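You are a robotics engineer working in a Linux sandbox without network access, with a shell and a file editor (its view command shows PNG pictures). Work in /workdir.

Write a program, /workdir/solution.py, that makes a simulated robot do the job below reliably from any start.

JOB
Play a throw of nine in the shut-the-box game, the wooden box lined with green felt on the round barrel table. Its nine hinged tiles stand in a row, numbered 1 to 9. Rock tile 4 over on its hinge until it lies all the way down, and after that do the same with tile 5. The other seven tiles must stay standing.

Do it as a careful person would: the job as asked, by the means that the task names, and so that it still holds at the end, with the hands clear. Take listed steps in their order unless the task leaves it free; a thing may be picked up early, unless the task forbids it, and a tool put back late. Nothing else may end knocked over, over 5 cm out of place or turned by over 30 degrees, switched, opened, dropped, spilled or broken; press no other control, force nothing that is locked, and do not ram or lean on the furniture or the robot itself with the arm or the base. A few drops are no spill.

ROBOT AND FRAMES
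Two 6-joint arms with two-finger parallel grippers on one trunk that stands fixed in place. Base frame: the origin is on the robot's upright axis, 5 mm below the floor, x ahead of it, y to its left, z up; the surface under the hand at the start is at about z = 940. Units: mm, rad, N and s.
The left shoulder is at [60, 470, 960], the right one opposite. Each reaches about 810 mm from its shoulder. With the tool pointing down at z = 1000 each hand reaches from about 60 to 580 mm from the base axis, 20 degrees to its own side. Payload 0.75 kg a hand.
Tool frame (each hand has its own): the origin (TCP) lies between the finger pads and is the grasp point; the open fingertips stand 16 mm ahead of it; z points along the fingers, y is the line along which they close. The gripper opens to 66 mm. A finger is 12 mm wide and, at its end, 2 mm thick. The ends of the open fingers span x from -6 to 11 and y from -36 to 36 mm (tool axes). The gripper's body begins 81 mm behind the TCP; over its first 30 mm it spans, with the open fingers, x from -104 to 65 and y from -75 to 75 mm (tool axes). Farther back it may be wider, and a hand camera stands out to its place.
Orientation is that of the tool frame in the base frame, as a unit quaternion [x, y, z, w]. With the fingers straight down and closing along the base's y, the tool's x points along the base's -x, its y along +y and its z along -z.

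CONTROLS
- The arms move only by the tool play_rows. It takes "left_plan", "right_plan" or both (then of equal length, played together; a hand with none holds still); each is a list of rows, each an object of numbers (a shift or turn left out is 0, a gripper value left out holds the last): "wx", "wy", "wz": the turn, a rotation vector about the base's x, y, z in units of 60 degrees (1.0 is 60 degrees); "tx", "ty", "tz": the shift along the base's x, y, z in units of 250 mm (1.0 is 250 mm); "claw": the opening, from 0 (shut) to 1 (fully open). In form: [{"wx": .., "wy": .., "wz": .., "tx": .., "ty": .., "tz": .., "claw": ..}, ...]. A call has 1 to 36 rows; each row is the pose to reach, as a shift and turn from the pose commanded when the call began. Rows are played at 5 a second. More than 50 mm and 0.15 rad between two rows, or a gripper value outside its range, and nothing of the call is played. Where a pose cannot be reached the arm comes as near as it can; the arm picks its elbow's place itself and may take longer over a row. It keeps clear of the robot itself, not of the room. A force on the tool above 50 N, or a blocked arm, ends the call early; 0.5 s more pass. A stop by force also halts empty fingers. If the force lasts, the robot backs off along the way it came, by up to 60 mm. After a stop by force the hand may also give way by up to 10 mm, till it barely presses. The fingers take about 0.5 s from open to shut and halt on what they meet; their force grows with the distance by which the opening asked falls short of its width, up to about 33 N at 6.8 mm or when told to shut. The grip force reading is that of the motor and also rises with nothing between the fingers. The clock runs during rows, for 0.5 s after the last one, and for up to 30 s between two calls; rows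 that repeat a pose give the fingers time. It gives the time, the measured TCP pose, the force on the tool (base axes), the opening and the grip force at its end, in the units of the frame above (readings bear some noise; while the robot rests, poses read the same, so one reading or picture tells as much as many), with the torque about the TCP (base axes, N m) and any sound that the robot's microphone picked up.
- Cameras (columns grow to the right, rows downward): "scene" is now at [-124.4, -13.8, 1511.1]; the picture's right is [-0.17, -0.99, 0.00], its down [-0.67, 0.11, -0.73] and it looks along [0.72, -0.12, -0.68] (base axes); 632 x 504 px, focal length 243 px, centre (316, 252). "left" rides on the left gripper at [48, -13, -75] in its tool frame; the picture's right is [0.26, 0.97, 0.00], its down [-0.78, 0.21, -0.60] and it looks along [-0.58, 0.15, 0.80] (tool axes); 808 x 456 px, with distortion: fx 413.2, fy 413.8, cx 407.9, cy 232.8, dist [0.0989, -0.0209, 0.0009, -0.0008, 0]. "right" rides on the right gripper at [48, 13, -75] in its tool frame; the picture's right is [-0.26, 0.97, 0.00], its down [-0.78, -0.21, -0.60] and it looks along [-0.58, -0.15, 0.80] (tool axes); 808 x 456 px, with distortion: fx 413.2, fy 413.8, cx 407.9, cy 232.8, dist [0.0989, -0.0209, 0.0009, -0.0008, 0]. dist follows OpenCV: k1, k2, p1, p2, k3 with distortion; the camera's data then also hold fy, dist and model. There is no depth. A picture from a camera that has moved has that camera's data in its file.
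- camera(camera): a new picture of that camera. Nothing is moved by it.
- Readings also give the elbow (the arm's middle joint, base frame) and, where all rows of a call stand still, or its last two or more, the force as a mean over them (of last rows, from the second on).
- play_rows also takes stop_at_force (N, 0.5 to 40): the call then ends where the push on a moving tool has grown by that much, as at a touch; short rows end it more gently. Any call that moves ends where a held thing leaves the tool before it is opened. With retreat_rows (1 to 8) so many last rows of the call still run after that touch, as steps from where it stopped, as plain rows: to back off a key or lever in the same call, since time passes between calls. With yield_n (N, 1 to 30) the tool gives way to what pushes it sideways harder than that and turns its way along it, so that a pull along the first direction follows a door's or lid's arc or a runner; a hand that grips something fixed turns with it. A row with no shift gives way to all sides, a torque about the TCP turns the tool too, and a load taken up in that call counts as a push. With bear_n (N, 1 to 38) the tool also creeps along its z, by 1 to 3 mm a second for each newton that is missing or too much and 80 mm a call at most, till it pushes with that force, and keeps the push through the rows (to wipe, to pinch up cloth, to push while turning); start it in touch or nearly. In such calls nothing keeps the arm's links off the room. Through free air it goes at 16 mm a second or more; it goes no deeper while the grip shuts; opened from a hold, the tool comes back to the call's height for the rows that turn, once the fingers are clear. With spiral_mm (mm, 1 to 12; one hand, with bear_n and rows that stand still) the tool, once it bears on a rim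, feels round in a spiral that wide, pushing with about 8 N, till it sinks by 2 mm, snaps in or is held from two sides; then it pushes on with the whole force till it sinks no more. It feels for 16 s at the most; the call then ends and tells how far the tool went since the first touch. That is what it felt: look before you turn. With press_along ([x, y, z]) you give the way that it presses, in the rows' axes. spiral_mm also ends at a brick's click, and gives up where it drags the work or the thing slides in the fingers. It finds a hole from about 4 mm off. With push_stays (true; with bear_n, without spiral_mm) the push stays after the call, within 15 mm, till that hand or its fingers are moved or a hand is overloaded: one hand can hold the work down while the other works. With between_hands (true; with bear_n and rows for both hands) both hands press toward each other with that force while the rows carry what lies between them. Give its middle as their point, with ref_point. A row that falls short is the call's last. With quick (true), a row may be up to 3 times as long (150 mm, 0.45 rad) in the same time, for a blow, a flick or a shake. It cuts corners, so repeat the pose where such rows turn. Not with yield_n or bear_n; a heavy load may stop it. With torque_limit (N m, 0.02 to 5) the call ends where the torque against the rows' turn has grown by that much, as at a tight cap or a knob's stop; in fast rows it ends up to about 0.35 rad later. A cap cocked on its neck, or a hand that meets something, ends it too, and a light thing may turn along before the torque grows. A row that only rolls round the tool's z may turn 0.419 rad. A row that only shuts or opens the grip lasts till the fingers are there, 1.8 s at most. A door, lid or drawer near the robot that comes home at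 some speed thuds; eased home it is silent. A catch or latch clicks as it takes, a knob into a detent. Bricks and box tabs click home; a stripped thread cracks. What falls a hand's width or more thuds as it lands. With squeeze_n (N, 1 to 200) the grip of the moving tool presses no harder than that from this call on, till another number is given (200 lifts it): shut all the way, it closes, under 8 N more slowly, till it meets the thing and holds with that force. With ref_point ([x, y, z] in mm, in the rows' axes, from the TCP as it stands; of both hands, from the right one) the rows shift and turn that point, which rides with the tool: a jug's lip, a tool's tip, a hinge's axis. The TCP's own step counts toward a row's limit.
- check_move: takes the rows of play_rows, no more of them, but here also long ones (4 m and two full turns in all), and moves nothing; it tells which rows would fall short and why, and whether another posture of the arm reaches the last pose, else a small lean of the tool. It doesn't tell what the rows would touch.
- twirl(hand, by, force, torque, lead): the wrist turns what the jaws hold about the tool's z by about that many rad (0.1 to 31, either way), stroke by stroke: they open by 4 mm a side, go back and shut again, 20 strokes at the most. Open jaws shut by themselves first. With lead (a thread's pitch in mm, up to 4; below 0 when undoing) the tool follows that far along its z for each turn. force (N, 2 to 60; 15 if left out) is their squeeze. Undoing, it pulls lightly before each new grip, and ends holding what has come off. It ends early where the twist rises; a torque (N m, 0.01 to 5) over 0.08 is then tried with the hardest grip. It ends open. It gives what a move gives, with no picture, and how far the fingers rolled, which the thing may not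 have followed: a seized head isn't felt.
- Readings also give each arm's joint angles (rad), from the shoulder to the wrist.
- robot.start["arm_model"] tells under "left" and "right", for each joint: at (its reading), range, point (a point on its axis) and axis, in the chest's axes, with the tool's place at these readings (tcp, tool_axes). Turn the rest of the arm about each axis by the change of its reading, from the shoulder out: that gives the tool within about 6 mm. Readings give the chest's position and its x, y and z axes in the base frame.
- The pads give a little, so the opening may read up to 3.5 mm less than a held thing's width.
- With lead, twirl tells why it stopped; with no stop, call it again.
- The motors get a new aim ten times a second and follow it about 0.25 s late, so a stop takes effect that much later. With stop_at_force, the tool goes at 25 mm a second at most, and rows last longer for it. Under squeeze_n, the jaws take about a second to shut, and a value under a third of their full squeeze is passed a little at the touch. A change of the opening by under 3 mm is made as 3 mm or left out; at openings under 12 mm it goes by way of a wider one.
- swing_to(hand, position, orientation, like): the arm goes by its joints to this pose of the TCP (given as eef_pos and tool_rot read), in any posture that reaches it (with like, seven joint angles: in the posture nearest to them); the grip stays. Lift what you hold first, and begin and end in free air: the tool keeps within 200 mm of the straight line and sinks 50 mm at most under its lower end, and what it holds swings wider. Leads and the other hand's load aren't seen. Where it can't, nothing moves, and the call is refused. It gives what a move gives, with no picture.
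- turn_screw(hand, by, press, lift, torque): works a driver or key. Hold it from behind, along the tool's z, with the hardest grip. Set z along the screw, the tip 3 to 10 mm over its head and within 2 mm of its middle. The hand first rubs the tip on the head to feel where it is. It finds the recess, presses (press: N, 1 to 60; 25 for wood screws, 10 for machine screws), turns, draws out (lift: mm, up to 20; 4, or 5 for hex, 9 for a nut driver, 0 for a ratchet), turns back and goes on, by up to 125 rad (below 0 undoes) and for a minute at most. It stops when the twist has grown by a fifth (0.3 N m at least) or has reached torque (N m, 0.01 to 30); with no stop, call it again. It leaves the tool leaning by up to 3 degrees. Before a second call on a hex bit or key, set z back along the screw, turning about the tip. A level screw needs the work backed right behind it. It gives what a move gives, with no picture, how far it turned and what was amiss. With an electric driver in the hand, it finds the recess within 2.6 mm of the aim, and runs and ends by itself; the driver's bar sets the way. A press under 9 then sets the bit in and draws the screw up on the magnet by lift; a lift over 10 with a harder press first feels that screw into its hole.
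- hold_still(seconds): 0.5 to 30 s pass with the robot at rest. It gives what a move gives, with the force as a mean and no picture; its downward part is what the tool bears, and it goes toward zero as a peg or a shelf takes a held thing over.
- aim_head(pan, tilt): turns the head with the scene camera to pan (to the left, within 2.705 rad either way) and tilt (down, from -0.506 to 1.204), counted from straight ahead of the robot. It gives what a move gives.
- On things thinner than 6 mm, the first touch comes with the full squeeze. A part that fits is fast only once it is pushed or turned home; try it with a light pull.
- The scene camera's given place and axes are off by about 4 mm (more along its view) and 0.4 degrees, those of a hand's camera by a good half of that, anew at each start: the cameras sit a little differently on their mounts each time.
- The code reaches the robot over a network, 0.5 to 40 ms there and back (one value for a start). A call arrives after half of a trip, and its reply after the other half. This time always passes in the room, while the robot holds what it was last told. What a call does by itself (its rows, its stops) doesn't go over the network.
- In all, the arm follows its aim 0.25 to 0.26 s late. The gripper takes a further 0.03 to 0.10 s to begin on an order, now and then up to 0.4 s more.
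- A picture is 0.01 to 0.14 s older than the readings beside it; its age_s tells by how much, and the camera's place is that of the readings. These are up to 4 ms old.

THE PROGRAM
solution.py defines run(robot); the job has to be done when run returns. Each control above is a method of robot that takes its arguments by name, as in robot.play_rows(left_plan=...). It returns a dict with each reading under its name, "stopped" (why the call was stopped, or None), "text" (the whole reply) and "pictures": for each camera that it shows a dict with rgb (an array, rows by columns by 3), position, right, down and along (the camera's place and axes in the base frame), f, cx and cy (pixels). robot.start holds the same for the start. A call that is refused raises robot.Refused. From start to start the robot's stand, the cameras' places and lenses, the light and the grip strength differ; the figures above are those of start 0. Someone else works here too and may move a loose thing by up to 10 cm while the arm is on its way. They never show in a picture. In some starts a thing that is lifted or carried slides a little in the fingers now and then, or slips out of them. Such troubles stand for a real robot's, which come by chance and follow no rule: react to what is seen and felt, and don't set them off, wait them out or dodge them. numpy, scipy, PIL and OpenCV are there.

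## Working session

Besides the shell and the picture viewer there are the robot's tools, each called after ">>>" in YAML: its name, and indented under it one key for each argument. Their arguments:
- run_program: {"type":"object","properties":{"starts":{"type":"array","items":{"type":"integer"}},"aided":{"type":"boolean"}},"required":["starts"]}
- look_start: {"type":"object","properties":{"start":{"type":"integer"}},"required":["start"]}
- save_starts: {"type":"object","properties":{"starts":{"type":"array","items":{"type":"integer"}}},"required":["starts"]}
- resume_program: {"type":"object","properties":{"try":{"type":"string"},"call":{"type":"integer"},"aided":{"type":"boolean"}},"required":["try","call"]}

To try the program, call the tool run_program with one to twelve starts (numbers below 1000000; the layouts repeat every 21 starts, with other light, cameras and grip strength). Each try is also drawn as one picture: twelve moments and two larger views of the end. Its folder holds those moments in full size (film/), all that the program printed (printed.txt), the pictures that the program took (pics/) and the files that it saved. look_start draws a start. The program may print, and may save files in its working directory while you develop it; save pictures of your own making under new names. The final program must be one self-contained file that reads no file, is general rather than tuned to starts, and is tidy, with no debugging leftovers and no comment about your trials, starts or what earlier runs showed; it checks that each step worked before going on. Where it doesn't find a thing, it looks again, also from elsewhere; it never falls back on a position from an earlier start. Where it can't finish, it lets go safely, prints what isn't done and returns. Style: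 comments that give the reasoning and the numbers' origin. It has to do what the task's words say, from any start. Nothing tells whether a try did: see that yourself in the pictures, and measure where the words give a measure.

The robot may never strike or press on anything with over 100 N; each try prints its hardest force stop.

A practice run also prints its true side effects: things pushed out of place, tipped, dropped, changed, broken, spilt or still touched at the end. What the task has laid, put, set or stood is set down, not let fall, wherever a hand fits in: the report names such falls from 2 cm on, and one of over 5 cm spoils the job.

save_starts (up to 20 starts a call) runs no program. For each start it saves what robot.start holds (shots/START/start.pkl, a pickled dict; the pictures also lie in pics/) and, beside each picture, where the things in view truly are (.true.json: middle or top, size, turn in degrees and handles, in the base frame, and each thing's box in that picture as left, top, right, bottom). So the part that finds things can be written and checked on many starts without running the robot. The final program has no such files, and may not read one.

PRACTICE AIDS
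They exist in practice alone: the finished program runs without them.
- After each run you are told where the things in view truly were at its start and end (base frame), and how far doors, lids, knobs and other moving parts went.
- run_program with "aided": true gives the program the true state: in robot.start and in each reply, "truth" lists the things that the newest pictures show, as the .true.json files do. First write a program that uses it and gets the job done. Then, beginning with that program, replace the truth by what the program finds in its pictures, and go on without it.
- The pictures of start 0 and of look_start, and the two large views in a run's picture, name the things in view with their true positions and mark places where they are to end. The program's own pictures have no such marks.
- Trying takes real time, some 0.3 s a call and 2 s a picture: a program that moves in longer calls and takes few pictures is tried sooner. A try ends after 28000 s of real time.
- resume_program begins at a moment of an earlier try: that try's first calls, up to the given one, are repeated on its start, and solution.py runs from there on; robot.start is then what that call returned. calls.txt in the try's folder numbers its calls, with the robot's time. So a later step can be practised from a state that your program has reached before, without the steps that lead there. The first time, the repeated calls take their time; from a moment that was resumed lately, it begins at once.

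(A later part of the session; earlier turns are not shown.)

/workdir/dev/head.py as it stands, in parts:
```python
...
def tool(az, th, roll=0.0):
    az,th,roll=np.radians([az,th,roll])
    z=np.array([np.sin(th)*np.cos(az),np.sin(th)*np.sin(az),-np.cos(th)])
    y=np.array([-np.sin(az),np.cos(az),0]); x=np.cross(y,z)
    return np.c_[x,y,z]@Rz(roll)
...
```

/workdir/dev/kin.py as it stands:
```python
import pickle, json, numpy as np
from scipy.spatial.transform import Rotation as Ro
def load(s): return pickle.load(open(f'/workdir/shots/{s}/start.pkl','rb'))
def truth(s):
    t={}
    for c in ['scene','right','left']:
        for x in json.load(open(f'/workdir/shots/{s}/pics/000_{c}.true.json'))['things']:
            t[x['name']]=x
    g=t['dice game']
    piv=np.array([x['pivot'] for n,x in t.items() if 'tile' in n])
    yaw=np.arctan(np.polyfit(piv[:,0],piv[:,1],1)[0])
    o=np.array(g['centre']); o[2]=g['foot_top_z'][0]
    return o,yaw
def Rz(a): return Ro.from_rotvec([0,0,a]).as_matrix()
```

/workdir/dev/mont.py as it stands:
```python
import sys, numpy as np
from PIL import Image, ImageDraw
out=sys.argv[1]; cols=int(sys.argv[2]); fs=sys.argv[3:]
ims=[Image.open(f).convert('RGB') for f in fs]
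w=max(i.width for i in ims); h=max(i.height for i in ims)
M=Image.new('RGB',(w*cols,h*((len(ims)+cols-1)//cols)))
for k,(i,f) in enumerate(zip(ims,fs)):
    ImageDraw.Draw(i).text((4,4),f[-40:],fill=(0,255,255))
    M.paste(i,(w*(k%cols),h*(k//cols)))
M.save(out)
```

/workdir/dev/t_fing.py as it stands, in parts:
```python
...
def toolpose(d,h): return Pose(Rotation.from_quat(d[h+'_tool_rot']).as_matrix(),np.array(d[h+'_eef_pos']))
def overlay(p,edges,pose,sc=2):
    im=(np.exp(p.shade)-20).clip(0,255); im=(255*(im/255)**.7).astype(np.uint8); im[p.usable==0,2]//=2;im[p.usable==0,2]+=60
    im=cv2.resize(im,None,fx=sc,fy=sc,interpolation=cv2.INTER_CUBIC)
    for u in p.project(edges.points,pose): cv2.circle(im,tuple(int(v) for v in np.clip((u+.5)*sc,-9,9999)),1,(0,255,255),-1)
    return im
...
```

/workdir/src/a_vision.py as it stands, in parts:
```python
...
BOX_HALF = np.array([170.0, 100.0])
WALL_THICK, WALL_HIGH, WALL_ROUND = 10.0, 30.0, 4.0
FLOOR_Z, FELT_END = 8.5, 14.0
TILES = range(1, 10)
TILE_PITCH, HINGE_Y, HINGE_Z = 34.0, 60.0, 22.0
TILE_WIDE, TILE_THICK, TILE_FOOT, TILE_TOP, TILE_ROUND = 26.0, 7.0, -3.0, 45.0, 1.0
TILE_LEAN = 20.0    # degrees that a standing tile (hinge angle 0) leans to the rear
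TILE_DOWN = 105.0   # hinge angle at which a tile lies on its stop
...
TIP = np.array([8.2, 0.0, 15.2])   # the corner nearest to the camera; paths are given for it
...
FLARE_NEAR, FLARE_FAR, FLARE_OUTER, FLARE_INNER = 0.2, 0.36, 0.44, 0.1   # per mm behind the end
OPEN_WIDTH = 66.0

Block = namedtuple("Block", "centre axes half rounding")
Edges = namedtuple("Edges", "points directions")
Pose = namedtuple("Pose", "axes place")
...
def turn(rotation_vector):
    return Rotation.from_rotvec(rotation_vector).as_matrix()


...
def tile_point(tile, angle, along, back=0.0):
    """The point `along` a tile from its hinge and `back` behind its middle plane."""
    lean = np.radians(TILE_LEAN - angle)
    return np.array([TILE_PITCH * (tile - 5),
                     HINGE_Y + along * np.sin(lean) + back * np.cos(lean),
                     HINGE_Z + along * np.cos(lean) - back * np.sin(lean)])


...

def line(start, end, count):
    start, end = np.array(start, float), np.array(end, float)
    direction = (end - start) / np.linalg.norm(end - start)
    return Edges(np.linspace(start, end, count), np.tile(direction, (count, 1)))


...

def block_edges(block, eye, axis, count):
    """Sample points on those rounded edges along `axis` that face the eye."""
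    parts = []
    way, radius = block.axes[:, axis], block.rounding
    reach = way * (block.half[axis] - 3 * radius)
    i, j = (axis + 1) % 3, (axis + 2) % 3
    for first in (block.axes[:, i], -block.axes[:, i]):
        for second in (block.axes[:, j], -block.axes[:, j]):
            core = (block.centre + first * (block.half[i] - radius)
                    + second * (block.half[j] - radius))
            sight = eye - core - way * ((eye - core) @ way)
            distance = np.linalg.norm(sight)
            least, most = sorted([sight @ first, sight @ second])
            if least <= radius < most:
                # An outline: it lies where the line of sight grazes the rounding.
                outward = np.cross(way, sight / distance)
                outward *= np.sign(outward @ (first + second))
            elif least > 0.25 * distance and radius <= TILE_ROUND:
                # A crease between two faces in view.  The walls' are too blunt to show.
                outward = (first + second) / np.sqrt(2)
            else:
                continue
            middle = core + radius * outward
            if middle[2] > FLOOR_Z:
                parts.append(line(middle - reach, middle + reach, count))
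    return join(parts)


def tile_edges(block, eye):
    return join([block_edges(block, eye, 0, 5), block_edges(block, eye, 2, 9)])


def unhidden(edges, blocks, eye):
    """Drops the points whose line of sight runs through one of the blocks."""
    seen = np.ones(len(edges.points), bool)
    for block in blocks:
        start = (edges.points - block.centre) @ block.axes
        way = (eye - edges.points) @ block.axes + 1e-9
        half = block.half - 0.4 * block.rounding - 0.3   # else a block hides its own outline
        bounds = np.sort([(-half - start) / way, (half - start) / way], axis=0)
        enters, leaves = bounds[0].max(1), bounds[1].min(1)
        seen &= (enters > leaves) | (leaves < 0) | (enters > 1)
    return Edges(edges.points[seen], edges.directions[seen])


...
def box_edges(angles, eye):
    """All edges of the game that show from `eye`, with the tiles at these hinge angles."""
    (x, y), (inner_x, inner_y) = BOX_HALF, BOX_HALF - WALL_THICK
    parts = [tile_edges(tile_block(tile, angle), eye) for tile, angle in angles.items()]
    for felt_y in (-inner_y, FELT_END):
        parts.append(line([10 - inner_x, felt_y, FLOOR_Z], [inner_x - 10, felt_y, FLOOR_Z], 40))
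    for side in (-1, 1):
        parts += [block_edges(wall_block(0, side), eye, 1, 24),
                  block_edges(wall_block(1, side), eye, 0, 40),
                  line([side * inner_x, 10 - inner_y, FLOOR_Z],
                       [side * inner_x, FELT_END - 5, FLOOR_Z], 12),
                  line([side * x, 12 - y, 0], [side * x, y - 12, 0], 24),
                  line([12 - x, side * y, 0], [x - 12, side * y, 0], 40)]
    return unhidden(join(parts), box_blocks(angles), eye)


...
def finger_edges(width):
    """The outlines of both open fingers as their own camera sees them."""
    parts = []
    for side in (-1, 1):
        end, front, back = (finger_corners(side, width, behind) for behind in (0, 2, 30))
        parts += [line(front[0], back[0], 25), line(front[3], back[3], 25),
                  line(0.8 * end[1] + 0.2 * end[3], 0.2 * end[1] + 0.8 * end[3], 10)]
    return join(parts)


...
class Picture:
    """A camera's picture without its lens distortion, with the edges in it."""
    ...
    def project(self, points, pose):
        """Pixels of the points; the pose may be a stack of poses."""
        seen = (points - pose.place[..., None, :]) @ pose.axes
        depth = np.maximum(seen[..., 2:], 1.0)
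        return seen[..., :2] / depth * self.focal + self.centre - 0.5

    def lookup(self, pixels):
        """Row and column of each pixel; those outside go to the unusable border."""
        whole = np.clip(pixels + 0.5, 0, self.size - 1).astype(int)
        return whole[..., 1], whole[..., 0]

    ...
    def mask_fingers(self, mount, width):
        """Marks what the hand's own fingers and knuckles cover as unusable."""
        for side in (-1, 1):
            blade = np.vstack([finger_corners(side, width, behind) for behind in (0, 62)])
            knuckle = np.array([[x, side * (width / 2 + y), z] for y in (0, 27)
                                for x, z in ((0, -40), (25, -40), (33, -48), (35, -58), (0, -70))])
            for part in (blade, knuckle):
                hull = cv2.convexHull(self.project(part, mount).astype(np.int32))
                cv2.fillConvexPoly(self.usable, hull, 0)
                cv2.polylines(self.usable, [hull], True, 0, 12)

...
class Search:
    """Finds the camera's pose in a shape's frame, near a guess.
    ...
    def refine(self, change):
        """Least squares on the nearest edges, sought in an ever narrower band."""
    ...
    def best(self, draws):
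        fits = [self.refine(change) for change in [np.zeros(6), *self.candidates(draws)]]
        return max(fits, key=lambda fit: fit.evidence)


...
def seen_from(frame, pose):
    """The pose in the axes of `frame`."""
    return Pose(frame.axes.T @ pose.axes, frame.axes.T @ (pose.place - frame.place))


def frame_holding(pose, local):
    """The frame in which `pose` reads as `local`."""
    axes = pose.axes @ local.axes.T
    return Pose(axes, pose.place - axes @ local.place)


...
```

View /tmp/m.png

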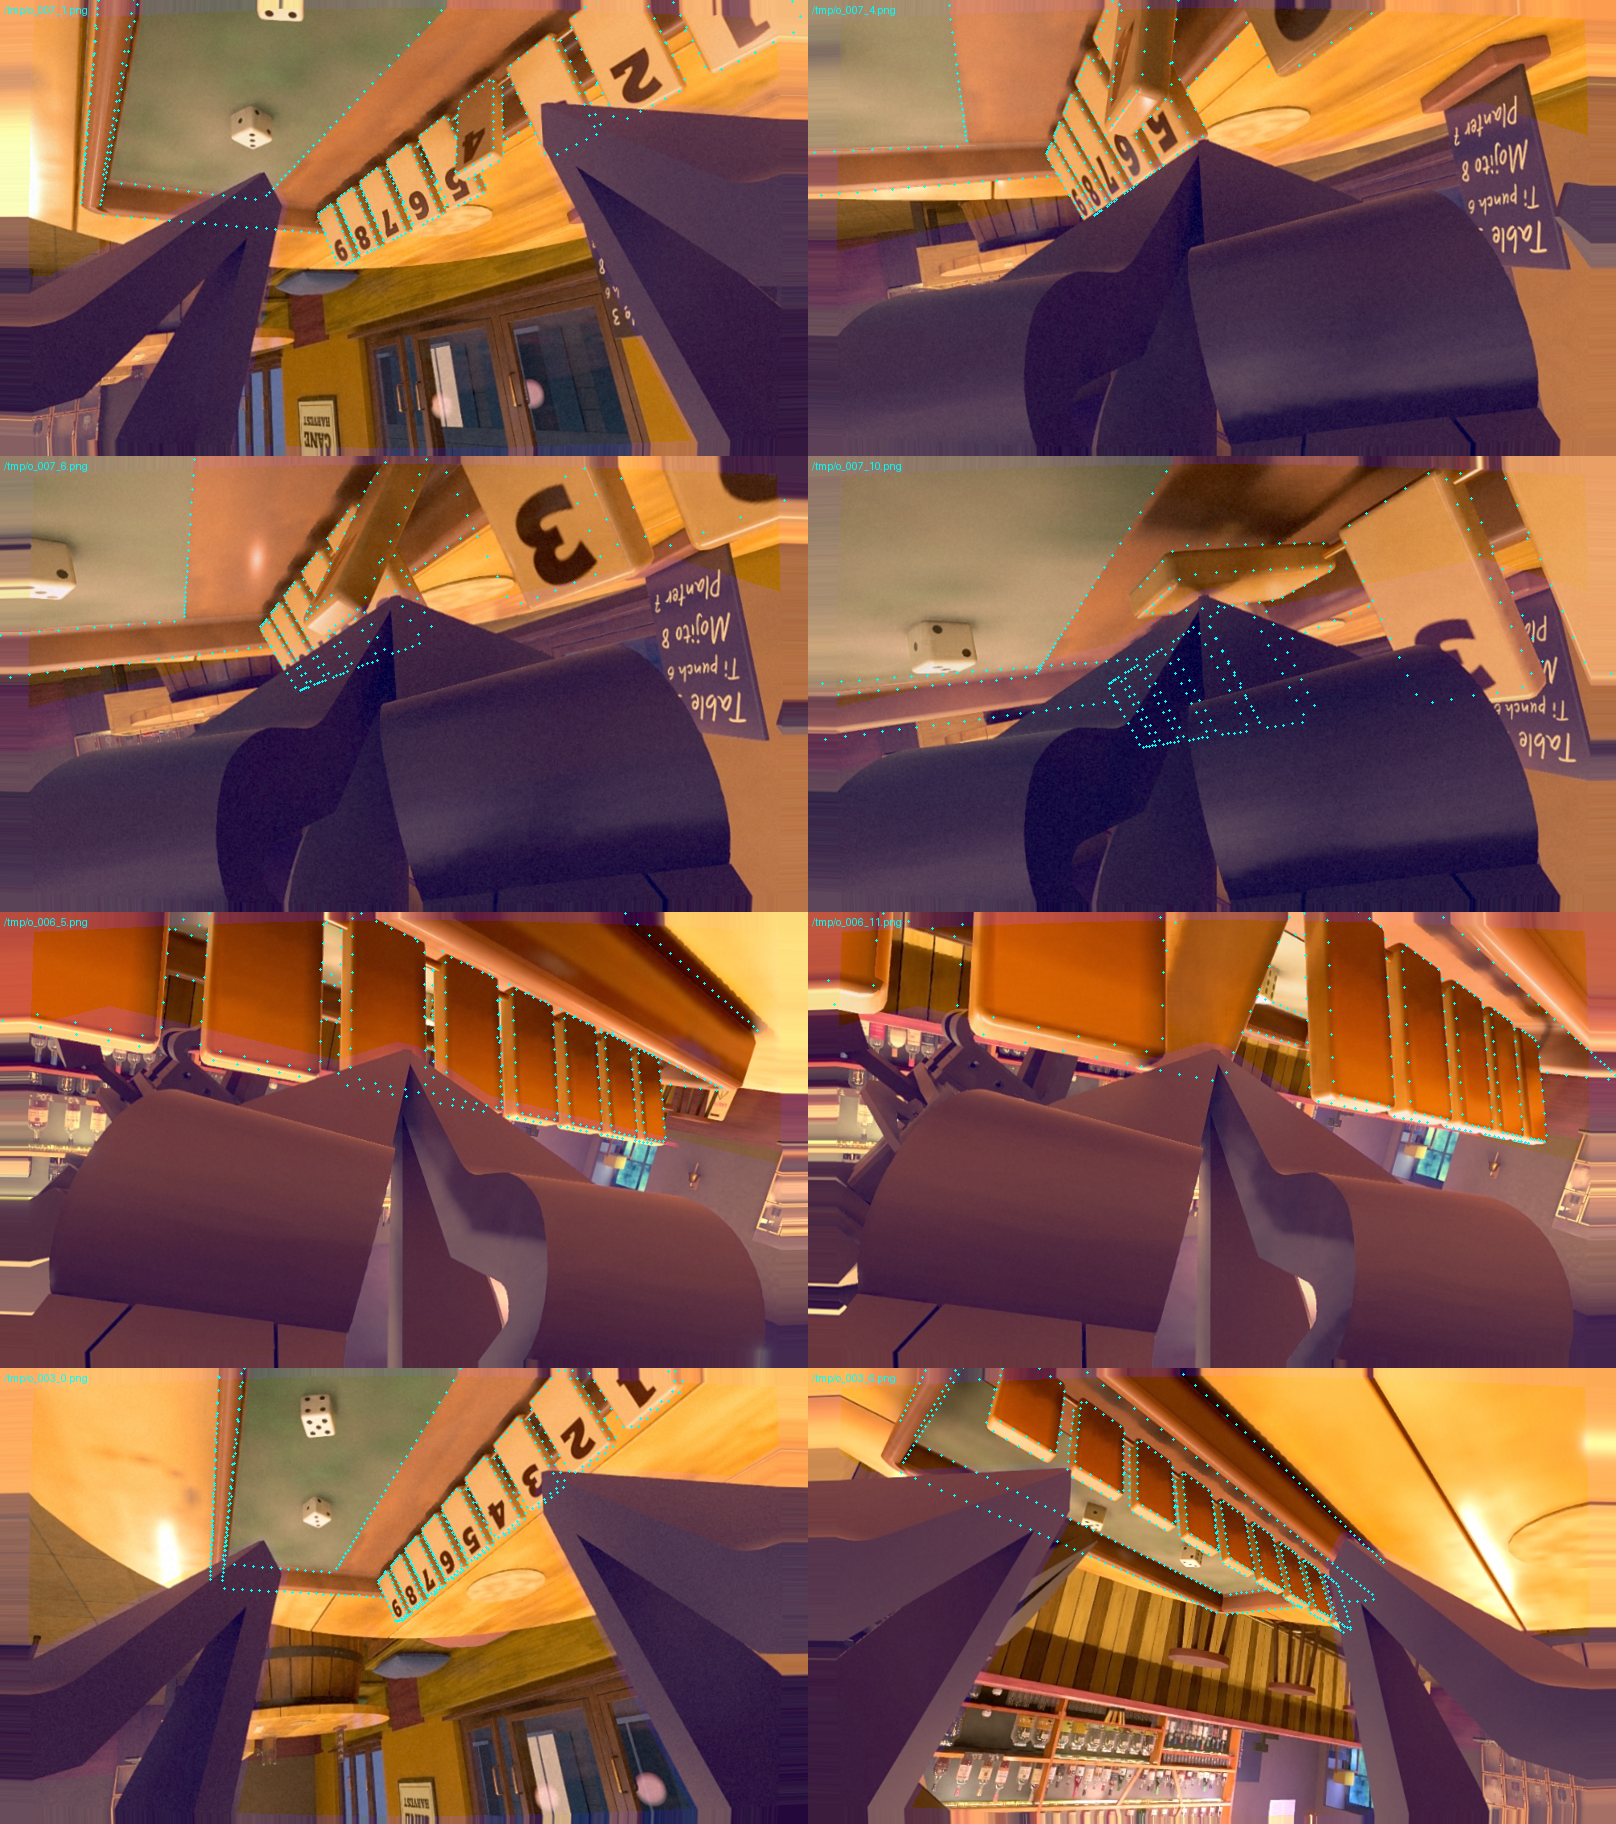

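```bash
cd /workdir; python3 - <<'E'
s=open('src/a_vision.py').read()
s=s.replace('''def line(start, end, count):
    start, end = np.array(start, float), np.array(end, float)
    direction = (end - start) / np.linalg.norm(end - start)
    return Edges(np.linspace(start, end, count), np.tile(direction, (count, 1)))
''','''def line(start, end):
    """A straight edge as points 1 mm apart."""
    start, end = np.array(start, float), np.array(end, float)
    length = np.linalg.norm(end - start)
    direction = (end - start) / length
    steps = np.arange(0, length, 1.0)[:, None]
    return Edges(start + steps * direction, np.ones_like(steps) * direction)
''')
s=s.replace("def block_edges(block, eye, axis, count):\n    \"\"\"Sample points on those rounded","def block_edges(block, eye, axis):\n    \"\"\"Those rounded").replace("line(middle - reach, middle + reach, count)","line(middle - reach, middle + reach)")
s=s.replace("block_edges(block, eye, 0, 5), block_edges(block, eye, 2, 9)","block_edges(block, eye, 0), block_edges(block, eye, 2)")
s=s.replace('''def unhidden(edges, blocks, eye):
    """Drops the points whose line of sight runs through one of the blocks."""
''','''def visible(edges, blocks, eye):
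    """Thins the points evenly as seen from `eye` and drops those that a block hides."""
    sight = edges.points - eye
    apart = np.linalg.norm(np.cross(sight, edges.directions), axis=1) / (sight ** 2).sum(1)
    kept = np.diff(np.floor(np.cumsum(apart) / POINT_SPACING), prepend=0) > 0
    edges = Edges(edges.points[kept], edges.directions[kept])
''').replace("unhidden(","visible(")
s=s.replace("OPEN_WIDTH = 66.0\n","OPEN_WIDTH = 66.0\n\nPOINT_SPACING = 0.012   # rad between the sample points of an edge: 5 px in a hand camera\n")
s=s.replace("FLOOR_Z], 40)","FLOOR_Z])").replace("eye, 1, 24)","eye, 1)").replace("eye, 0, 40)","eye, 0)").replace("FLOOR_Z], 12)","FLOOR_Z])").replace(", 0], 24)",", 0])").replace(", 0], 40)",", 0])")
s=s.replace("back[0], 25)","back[0])").replace("back[3], 25)","back[3])").replace("end[3], 10)","end[3])")
s=s.replace('''            knuckle = np.array([[x, side * (width / 2 + y), z] for y in (0, 27)
                                for x, z in ((0, -40), (25, -40), (33, -48), (35, -58), (0, -70))])''','''            knuckle = np.array([[x, side * (width / 2 + y), z] for y in (0, 24)
                                for x, z in ((0, -44), (22, -44), (31, -52), (0, -68))])''')
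open('src/a_vision.py','w').write(s)
E
cat > dev/t_mask.py <<'E'
import sys; sys.path[:0]=['/workdir/dev','/workdir/src']
from t_fing import *
d=load(1); ims=[]
for run,i,w in(('006',5,0),('007',4,0),('006',2,33),('006',3,10),('007',1,66),('007',0,66)):
    r=pickle.load(open(f'/workdir/runs/{run}_start1/log.pkl','rb'))['log'][i];h=r['cam']
    p=Picture(d['pictures'][h]); g=seen_from(toolpose(d,h),p.pose)
    m=Search(p,lambda e:finger_edges(66),g,g.place,[.25,.25,.25,2.5,2.5,2.5]).best(2000).pose
    p=Picture(r['pictures'][h]); p.mask_fingers(m,w); im=overlay(p,finger_edges(w),m,1); im[cv2.Canny(p.usable*255,50,100)>0]=(0,255,0); ims.append(im)
cv2.imwrite('/tmp/m.png',np.vstack([np.hstack(ims[k:k+2]) for k in(0,2,4)])[...,::-1])
E
python3 dev/t_mask.py
```

```text
(no output)
```

View /tmp/m.png

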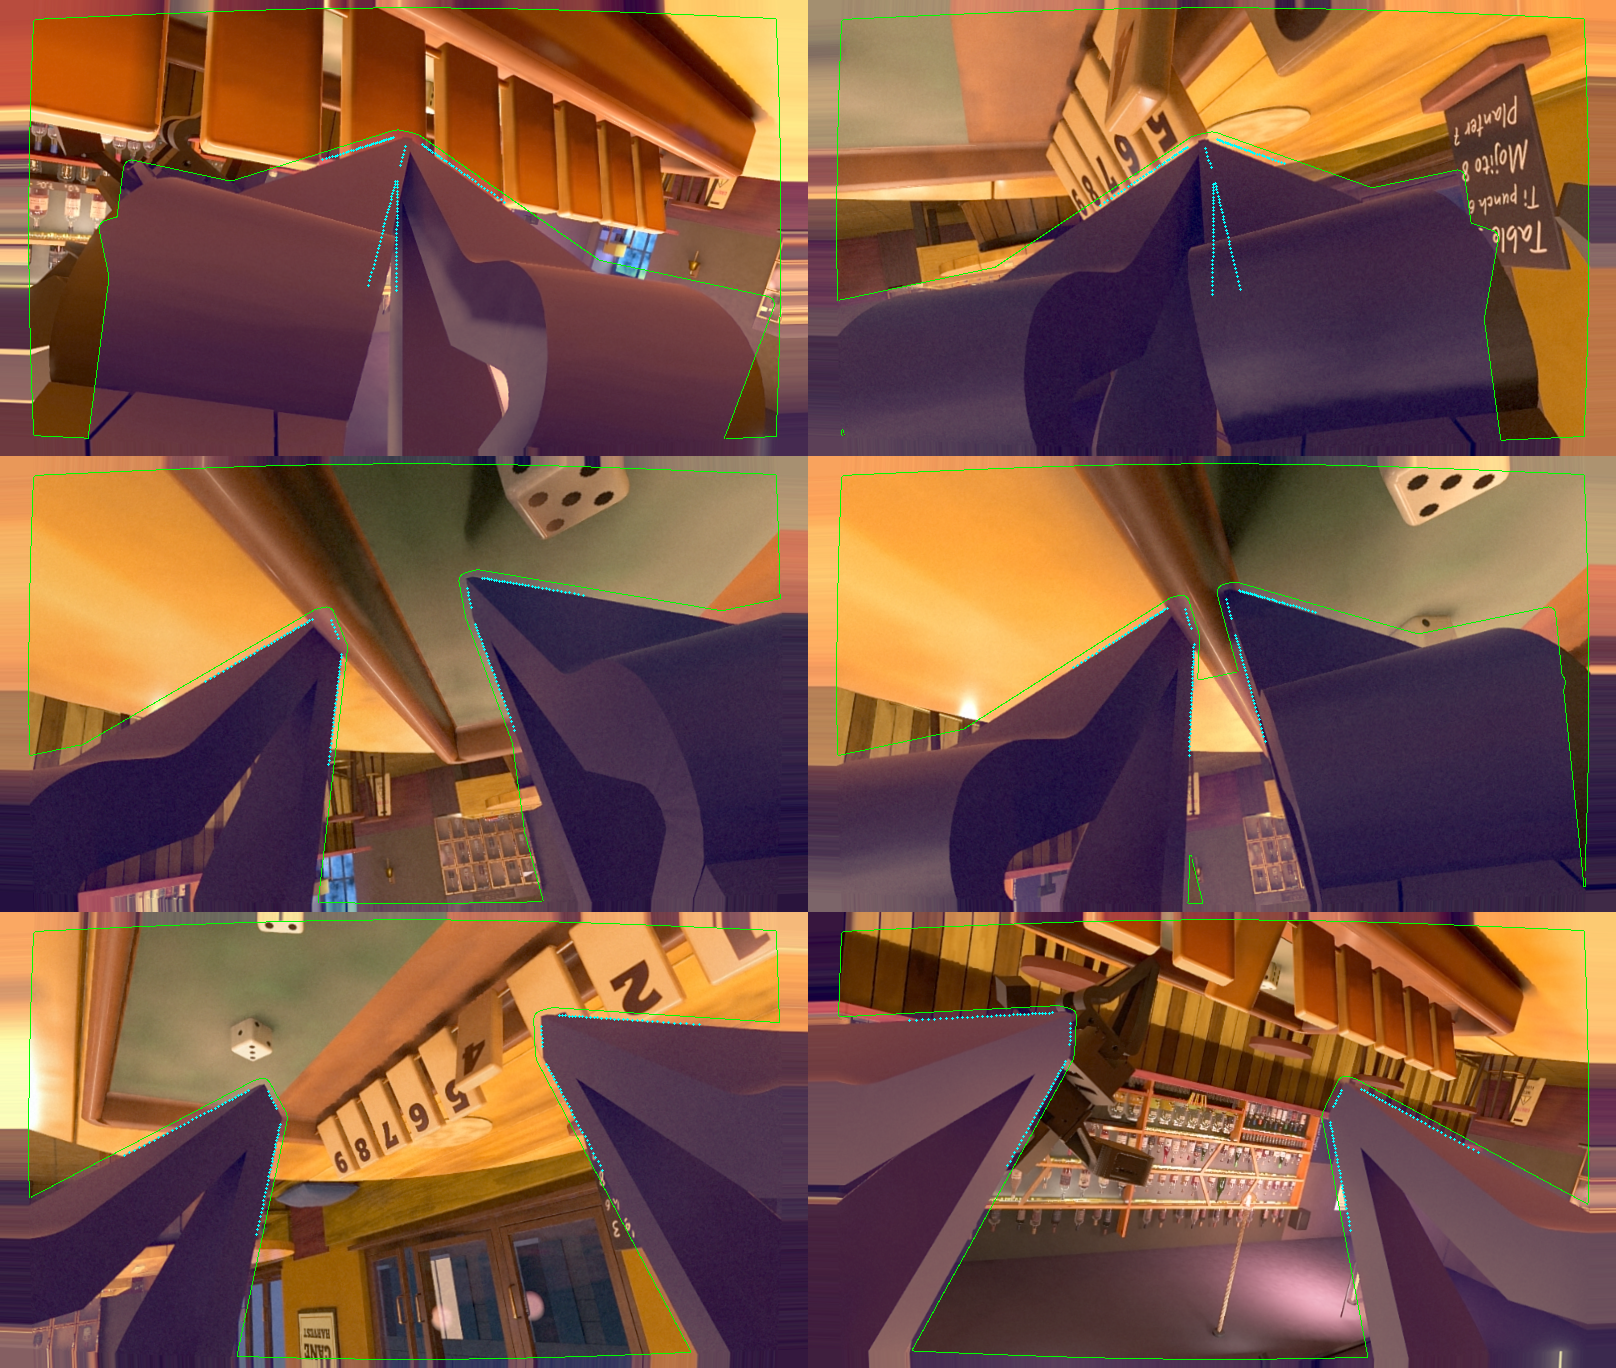

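```bash
cd /workdir; cat > dev/t_dims.py <<'E'
import sys; sys.path[:0]=['/workdir/dev','/workdir/src']
from t_fing import *
from head import angles as tang
N={'one':1,'two':2,'three':3,'four':4,'five':5,'six':6,'seven':7,'eight':8,'nine':9}
d=load(1); mount={};given={}
for h in('right','left'):
    p=Picture(d['pictures'][h]); g=given[h]=seen_from(toolpose(d,h),p.pose)
    mount[h]=Search(p,lambda e:finger_edges(66),g,g.place,[.25,.25,.25,2.5,2.5,2.5]).best(2000).pose
D=[]
for run,i,w in[('002',5,66),('002',6,66),('003',0,66),('003',1,66),('003',2,66),('003',4,66),('003',6,66),('006',0,66),('006',5,0),('006',9,0),('006',11,0),('007',0,66),('007',1,66),('007',4,0),('007',6,0),('007',10,0),('007',12,66)]:
    r=pickle.load(open(f'/workdir/runs/{run}_start1/log.pkl','rb'))['log'][i];h=r['cam']
    box=Pose(turn([0,0,np.radians(2.2)]),np.array([616,-67.5,939.])) if run>='006' else Pose(turn([0,0,np.radians(2.6)]),np.array([614,-75,939.]))
    A={n:0. for n in TILES}; A.update({N[k]:v for k,v in tang(r).items()})
    p=Picture(r['pictures'][h]); p.mask_fingers(mount[h],w)
    T=seen_from(box,frame_holding(p.pose,given[h])); g=Pose(T.axes@mount[h].axes,T.place+T.axes@mount[h].place); tip=T.place+T.axes@TIP
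    f=Search(p,lambda e:box_edges(A,e),g,tip,[3,3,3,10,10,10]).best(20000); D.append([p,A,f.pose,tip])
def total(update=False):
    out=[]
    for e in D:
        p,A,pose,tip=e; f=Search(p,lambda e:box_edges(A,e),pose,tip,[3,3,3,10,10,10]).refine(np.zeros(6)); out.append(f.evidence)
        if update: e[2]=f.pose
    return sum(out)
def get(k): return V.BOX_HALF[int(k[-1])] if k[:3]=='BOX' else getattr(V,k)
def put(k,v):
    if k[:3]=='BOX': V.BOX_HALF[int(k[-1])]=v
    else: setattr(V,k,v)
for sweep in range(3):
  for k,st in[('TILE_TOP',.5),('TILE_WIDE',.5),('TILE_THICK',.5),('TILE_ROUND',.3),('TILE_FOOT',.5),('TILE_LEAN',.5),('FELT_END',.5),('FLOOR_Z',.5),('WALL_THICK',.5),('WALL_HIGH',.5),('WALL_ROUND',.5),('BOX0',.5),('BOX1',.5)]:
    v0=get(k); sc=[]
    for j in(-2,-1,0,1,2): put(k,v0+j*st); sc.append(total())
    put(k,v0+(np.argmax(sc)-2)*st); total(True); print(k,get(k),np.round(sc),flush=True)
for i,(p,A,pose,tip) in enumerate(D): cv2.imwrite(f'/tmp/d_{i}.png',overlay(p,box_edges(A,pose.place),pose,2)[:560,:,::-1])
E
timeout 560 python3 dev/t_dims.py
```

```text
TILE_TOP 45.5 [3039. 3148. 3228. 3346. 3306.]
TILE_WIDE 26.0 [3059. 3220. 3342. 3280. 3166.]
TILE_THICK 6.5 [3291. 3369. 3352. 3251. 3133.]
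TILE_ROUND 0.4 [3480. 3458. 3360. 3223. 3009.]
TILE_FOOT -4.0 [3557. 3542. 3462. 3379. 3295.]
TILE_LEAN 20.0 [3488. 3553. 3562. 3512. 3437.]
FELT_END 15.0 [3434. 3506. 3572. 3592. 3602.]
FLOOR_Z 8.0 [3589. 3603. 3586. 3578. 3543.]
WALL_THICK 10.0 [3584. 3585. 3616. 3563. 3504.]
WALL_HIGH 29.5 [3629. 3658. 3610. 3517. 3428.]
WALL_ROUND 4.0 [3628. 3649. 3671. 3650. 3623.]
BOX0 171.0 [3655. 3649. 3673. 3670. 3677.]
BOX1 99.5 [3661. 3710. 3676. 3622. 3662.]
TILE_TOP 45.5 [3549. 3668. 3707. 3661. 3545.]
TILE_WIDE 26.0 [3512. 3705. 3705. 3545. 3402.]
TILE_THICK 6.0 [3670. 3731. 3705. 3582. 3435.]
TILE_ROUND 0.4 [3566. 3700. 3731. 3702. 3586.]
TILE_FOOT -4.0 [3582. 3680. 3728. 3692. 3555.]
TILE_LEAN 20.0 [3648. 3722. 3725. 3711. 3637.]
FELT_END 15.0 [3613. 3672. 3732. 3721. 3652.]
FLOOR_Z 8.0 [3649. 3695. 3725. 3714. 3697.]
WALL_THICK 10.5 [3654. 3692. 3734. 3734. 3668.]
WALL_HIGH 29.5 [3680. 3681. 3725. 3646. 3546.]
WALL_ROUND 4.0 [3650. 3697. 3728. 3721. 3677.]
BOX0 171.0 [3700. 3713. 3720. 3710. 3704.]
BOX1 99.5 [3625. 3657. 3711. 3695. 3707.]
TILE_TOP 45.5 [3562. 3619. 3718. 3672. 3576.]
TILE_WIDE 26.0 [3456. 3659. 3716. 3587. 3399.]
TILE_THICK 6.0 [3521. 3666. 3724. 3664. 3525.]
TILE_ROUND 0.4 [3516. 3671. 3717. 3703. 3578.]
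TILE_FOOT -4.0 [3561. 3665. 3719. 3690. 3555.]
TILE_LEAN 20.0 [3644. 3696. 3710. 3684. 3601.]
FELT_END 15.0 [3554. 3660. 3716. 3712. 3652.]
FLOOR_Z 8.0 [3633. 3698. 3720. 3715. 3712.]
WALL_THICK 10.0 [3670. 3729. 3725. 3727. 3643.]
WALL_HIGH 29.5 [3678. 3683. 3740. 3699. 3582.]
WALL_ROUND 4.0 [3713. 3716. 3732. 3693. 3668.]
BOX0 170.5 [3725. 3732. 3725. 3723. 3710.]
BOX1 99.5 [3673. 3719. 3723. 3684. 3702.]
```

```bash
cd /workdir; python3 dev/mont.py /tmp/m.png 1 /tmp/d_10.png /tmp/d_14.png /tmp/d_12.png
```

```text
(no output)
```

View /tmp/m.png

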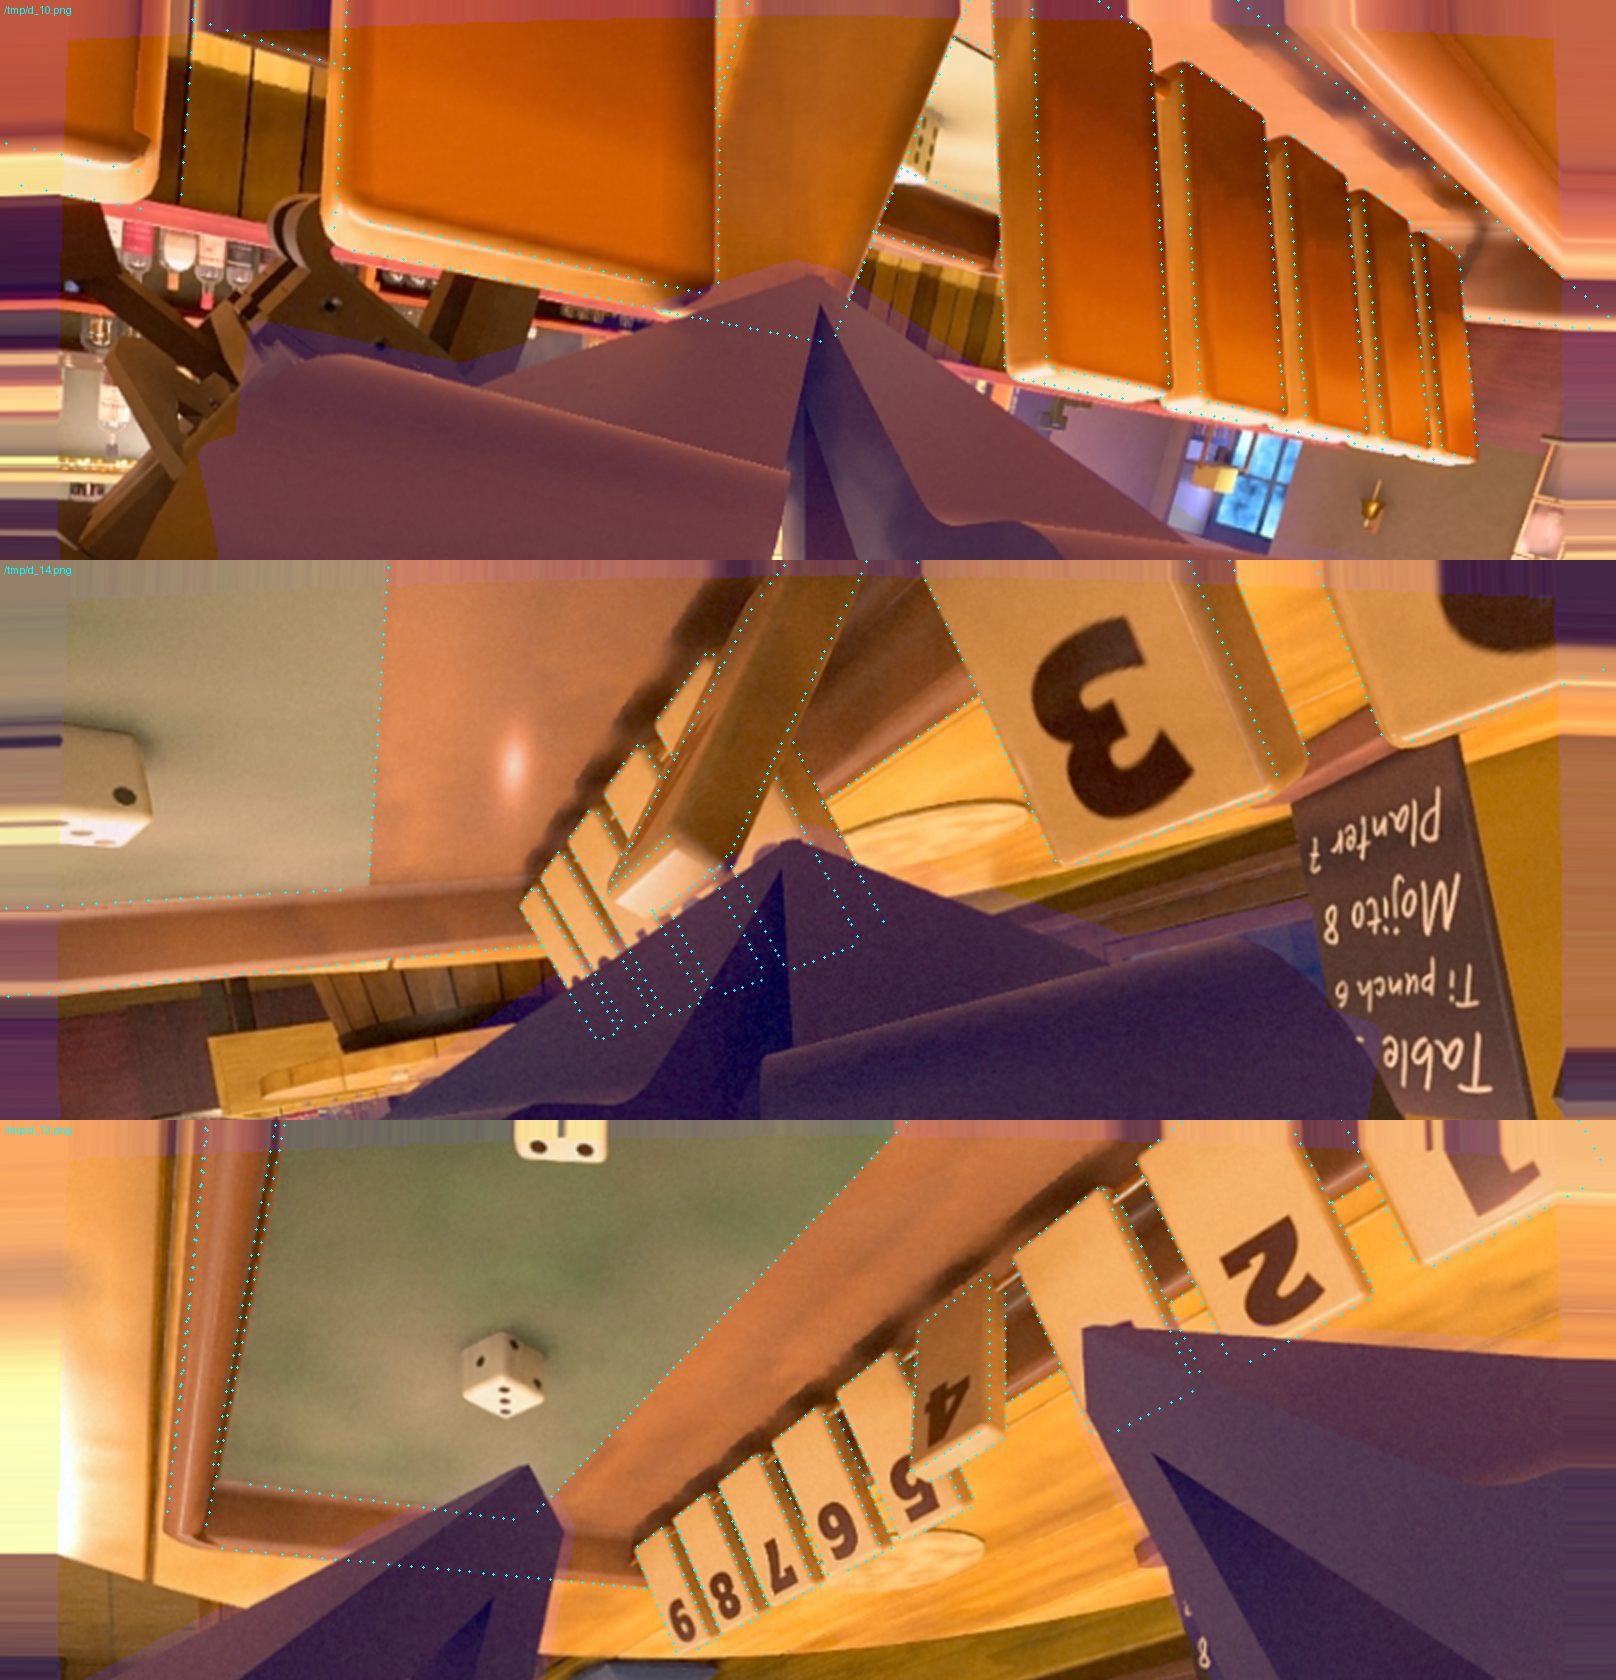

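```bash
cd /workdir; python3 - <<'E'
s=open('src/a_vision.py').read()
s=s.replace("WALL_THICK, WALL_HIGH, WALL_ROUND = 10.0, 30.0, 4.0","WALL_THICK, WALL_HIGH, WALL_ROUND = 10.0, 29.5, 4.0").replace("FLOOR_Z, FELT_END = 8.5, 14.0","FLOOR_Z, FELT_END = 8.0, 15.0").replace("26.0, 7.0, -3.0, 45.0, 1.0","26.0, 6.0, -4.0, 45.5, 0.5")
open('src/a_vision.py','w').write(s)
E
cat > dev/t_survey.py <<'E'
import sys; sys.path[:0]=['/workdir/dev','/workdir/src']
from t_fing import *
from head import tool
d=load(1); rng=np.random.default_rng(1)
L=[truth(s) for s in range(19)]
for h in('right','left'):
    p=Picture(d['pictures'][h]); m=seen_from(toolpose(d,h),p.pose); p.mask_fingers(m,66)
    pts=np.array([[tile_point(n,0,a)+[x,0,0] for a in(15,30,45) for x in(-13,13)] for n in TILES]+[[tile_point(n,105,a)+[x,0,0] for a in(15,30,45) for x in(-13,13)] for n in(4,5)]).reshape(-1,3)
    pert=[(turn(np.radians(rng.normal(size=3)*2.5)),rng.normal(size=3)*8) for _ in range(16)]
    PR=np.array([a for a,b in pert]);PT=np.array([b for a,b in pert])
    sh=np.array([60,470 if h=='left' else -470,960]);res=[]
    for k in range(30000):
        if h=='right': v=rng.uniform([-170,-110,90,20,15],[-40,20,170,65,50])
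        else: v=rng.uniform([-170,100,85,-70,20],[-40,230,160,-25,55])
        R=tool(v[3],v[4]); 
        if max(np.linalg.norm(o+turn([0,0,y])@v[:3]-215*R[:,2]-sh) for o,y in(L[0],L[7],L[16]))>578: continue
        RR=PR@R; pose=Pose(RR@m.axes,v[:3]+PT+RR@(m.place-TIP))
        u=p.usable[p.lookup(p.project(pts,pose))].reshape(16,11,6).mean(2)
        if h=='left': u=u[:,:9]
        res.append((u.min(1).mean()+.5*u.mean()-.002*np.linalg.norm(pose.place[0]-[-17,60,40]),u.min(1).mean(),*v))
    res.sort(reverse=True); print(h); print(np.array(res[:8]))
E
python3 dev/t_survey.py
```

```text
right
[[   0.9    0.9 -169.9   19.4  112.6   26.3   31.1]
 [   0.9    0.9 -156.8   17.9   93.8   27.9   33.2]
 [   0.8    0.9 -169.3   10.9  100.2   26.6   32.9]
 [   0.8    0.9 -152.9   15.4  101.8   29.1   28.3]
 [   0.8    0.9 -159.6   15.1   95.2   31.3   27.9]
 [   0.8    0.9 -169.     9.3   91.8   31.6   42.9]
 [   0.8    0.9 -170.     6.4   91.4   29.4   46.5]
 [   0.8    0.9 -153.7    9.4  102.3   34.8   26.3]]
left
[[   1.     1.  -158.9  113.5   86.9  -37.1   28.5]
 [   0.9    1.  -167.9  113.1   87.9  -28.7   29.2]
 [   0.9    1.  -165.8  109.6   96.2  -35.    33.3]
 [   0.9    1.  -166.9  123.8  101.7  -36.    27.2]
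 [   0.9    0.9 -165.6  117.7   87.5  -33.9   41.9]
 [   0.9    0.9 -165.8  128.6   90.2  -39.    32.7]
 [   0.9    0.9 -154.9  123.   104.3  -38.8   29.2]
 [   0.9    0.9 -165.1  122.1   88.8  -31.7   41.2]]
```

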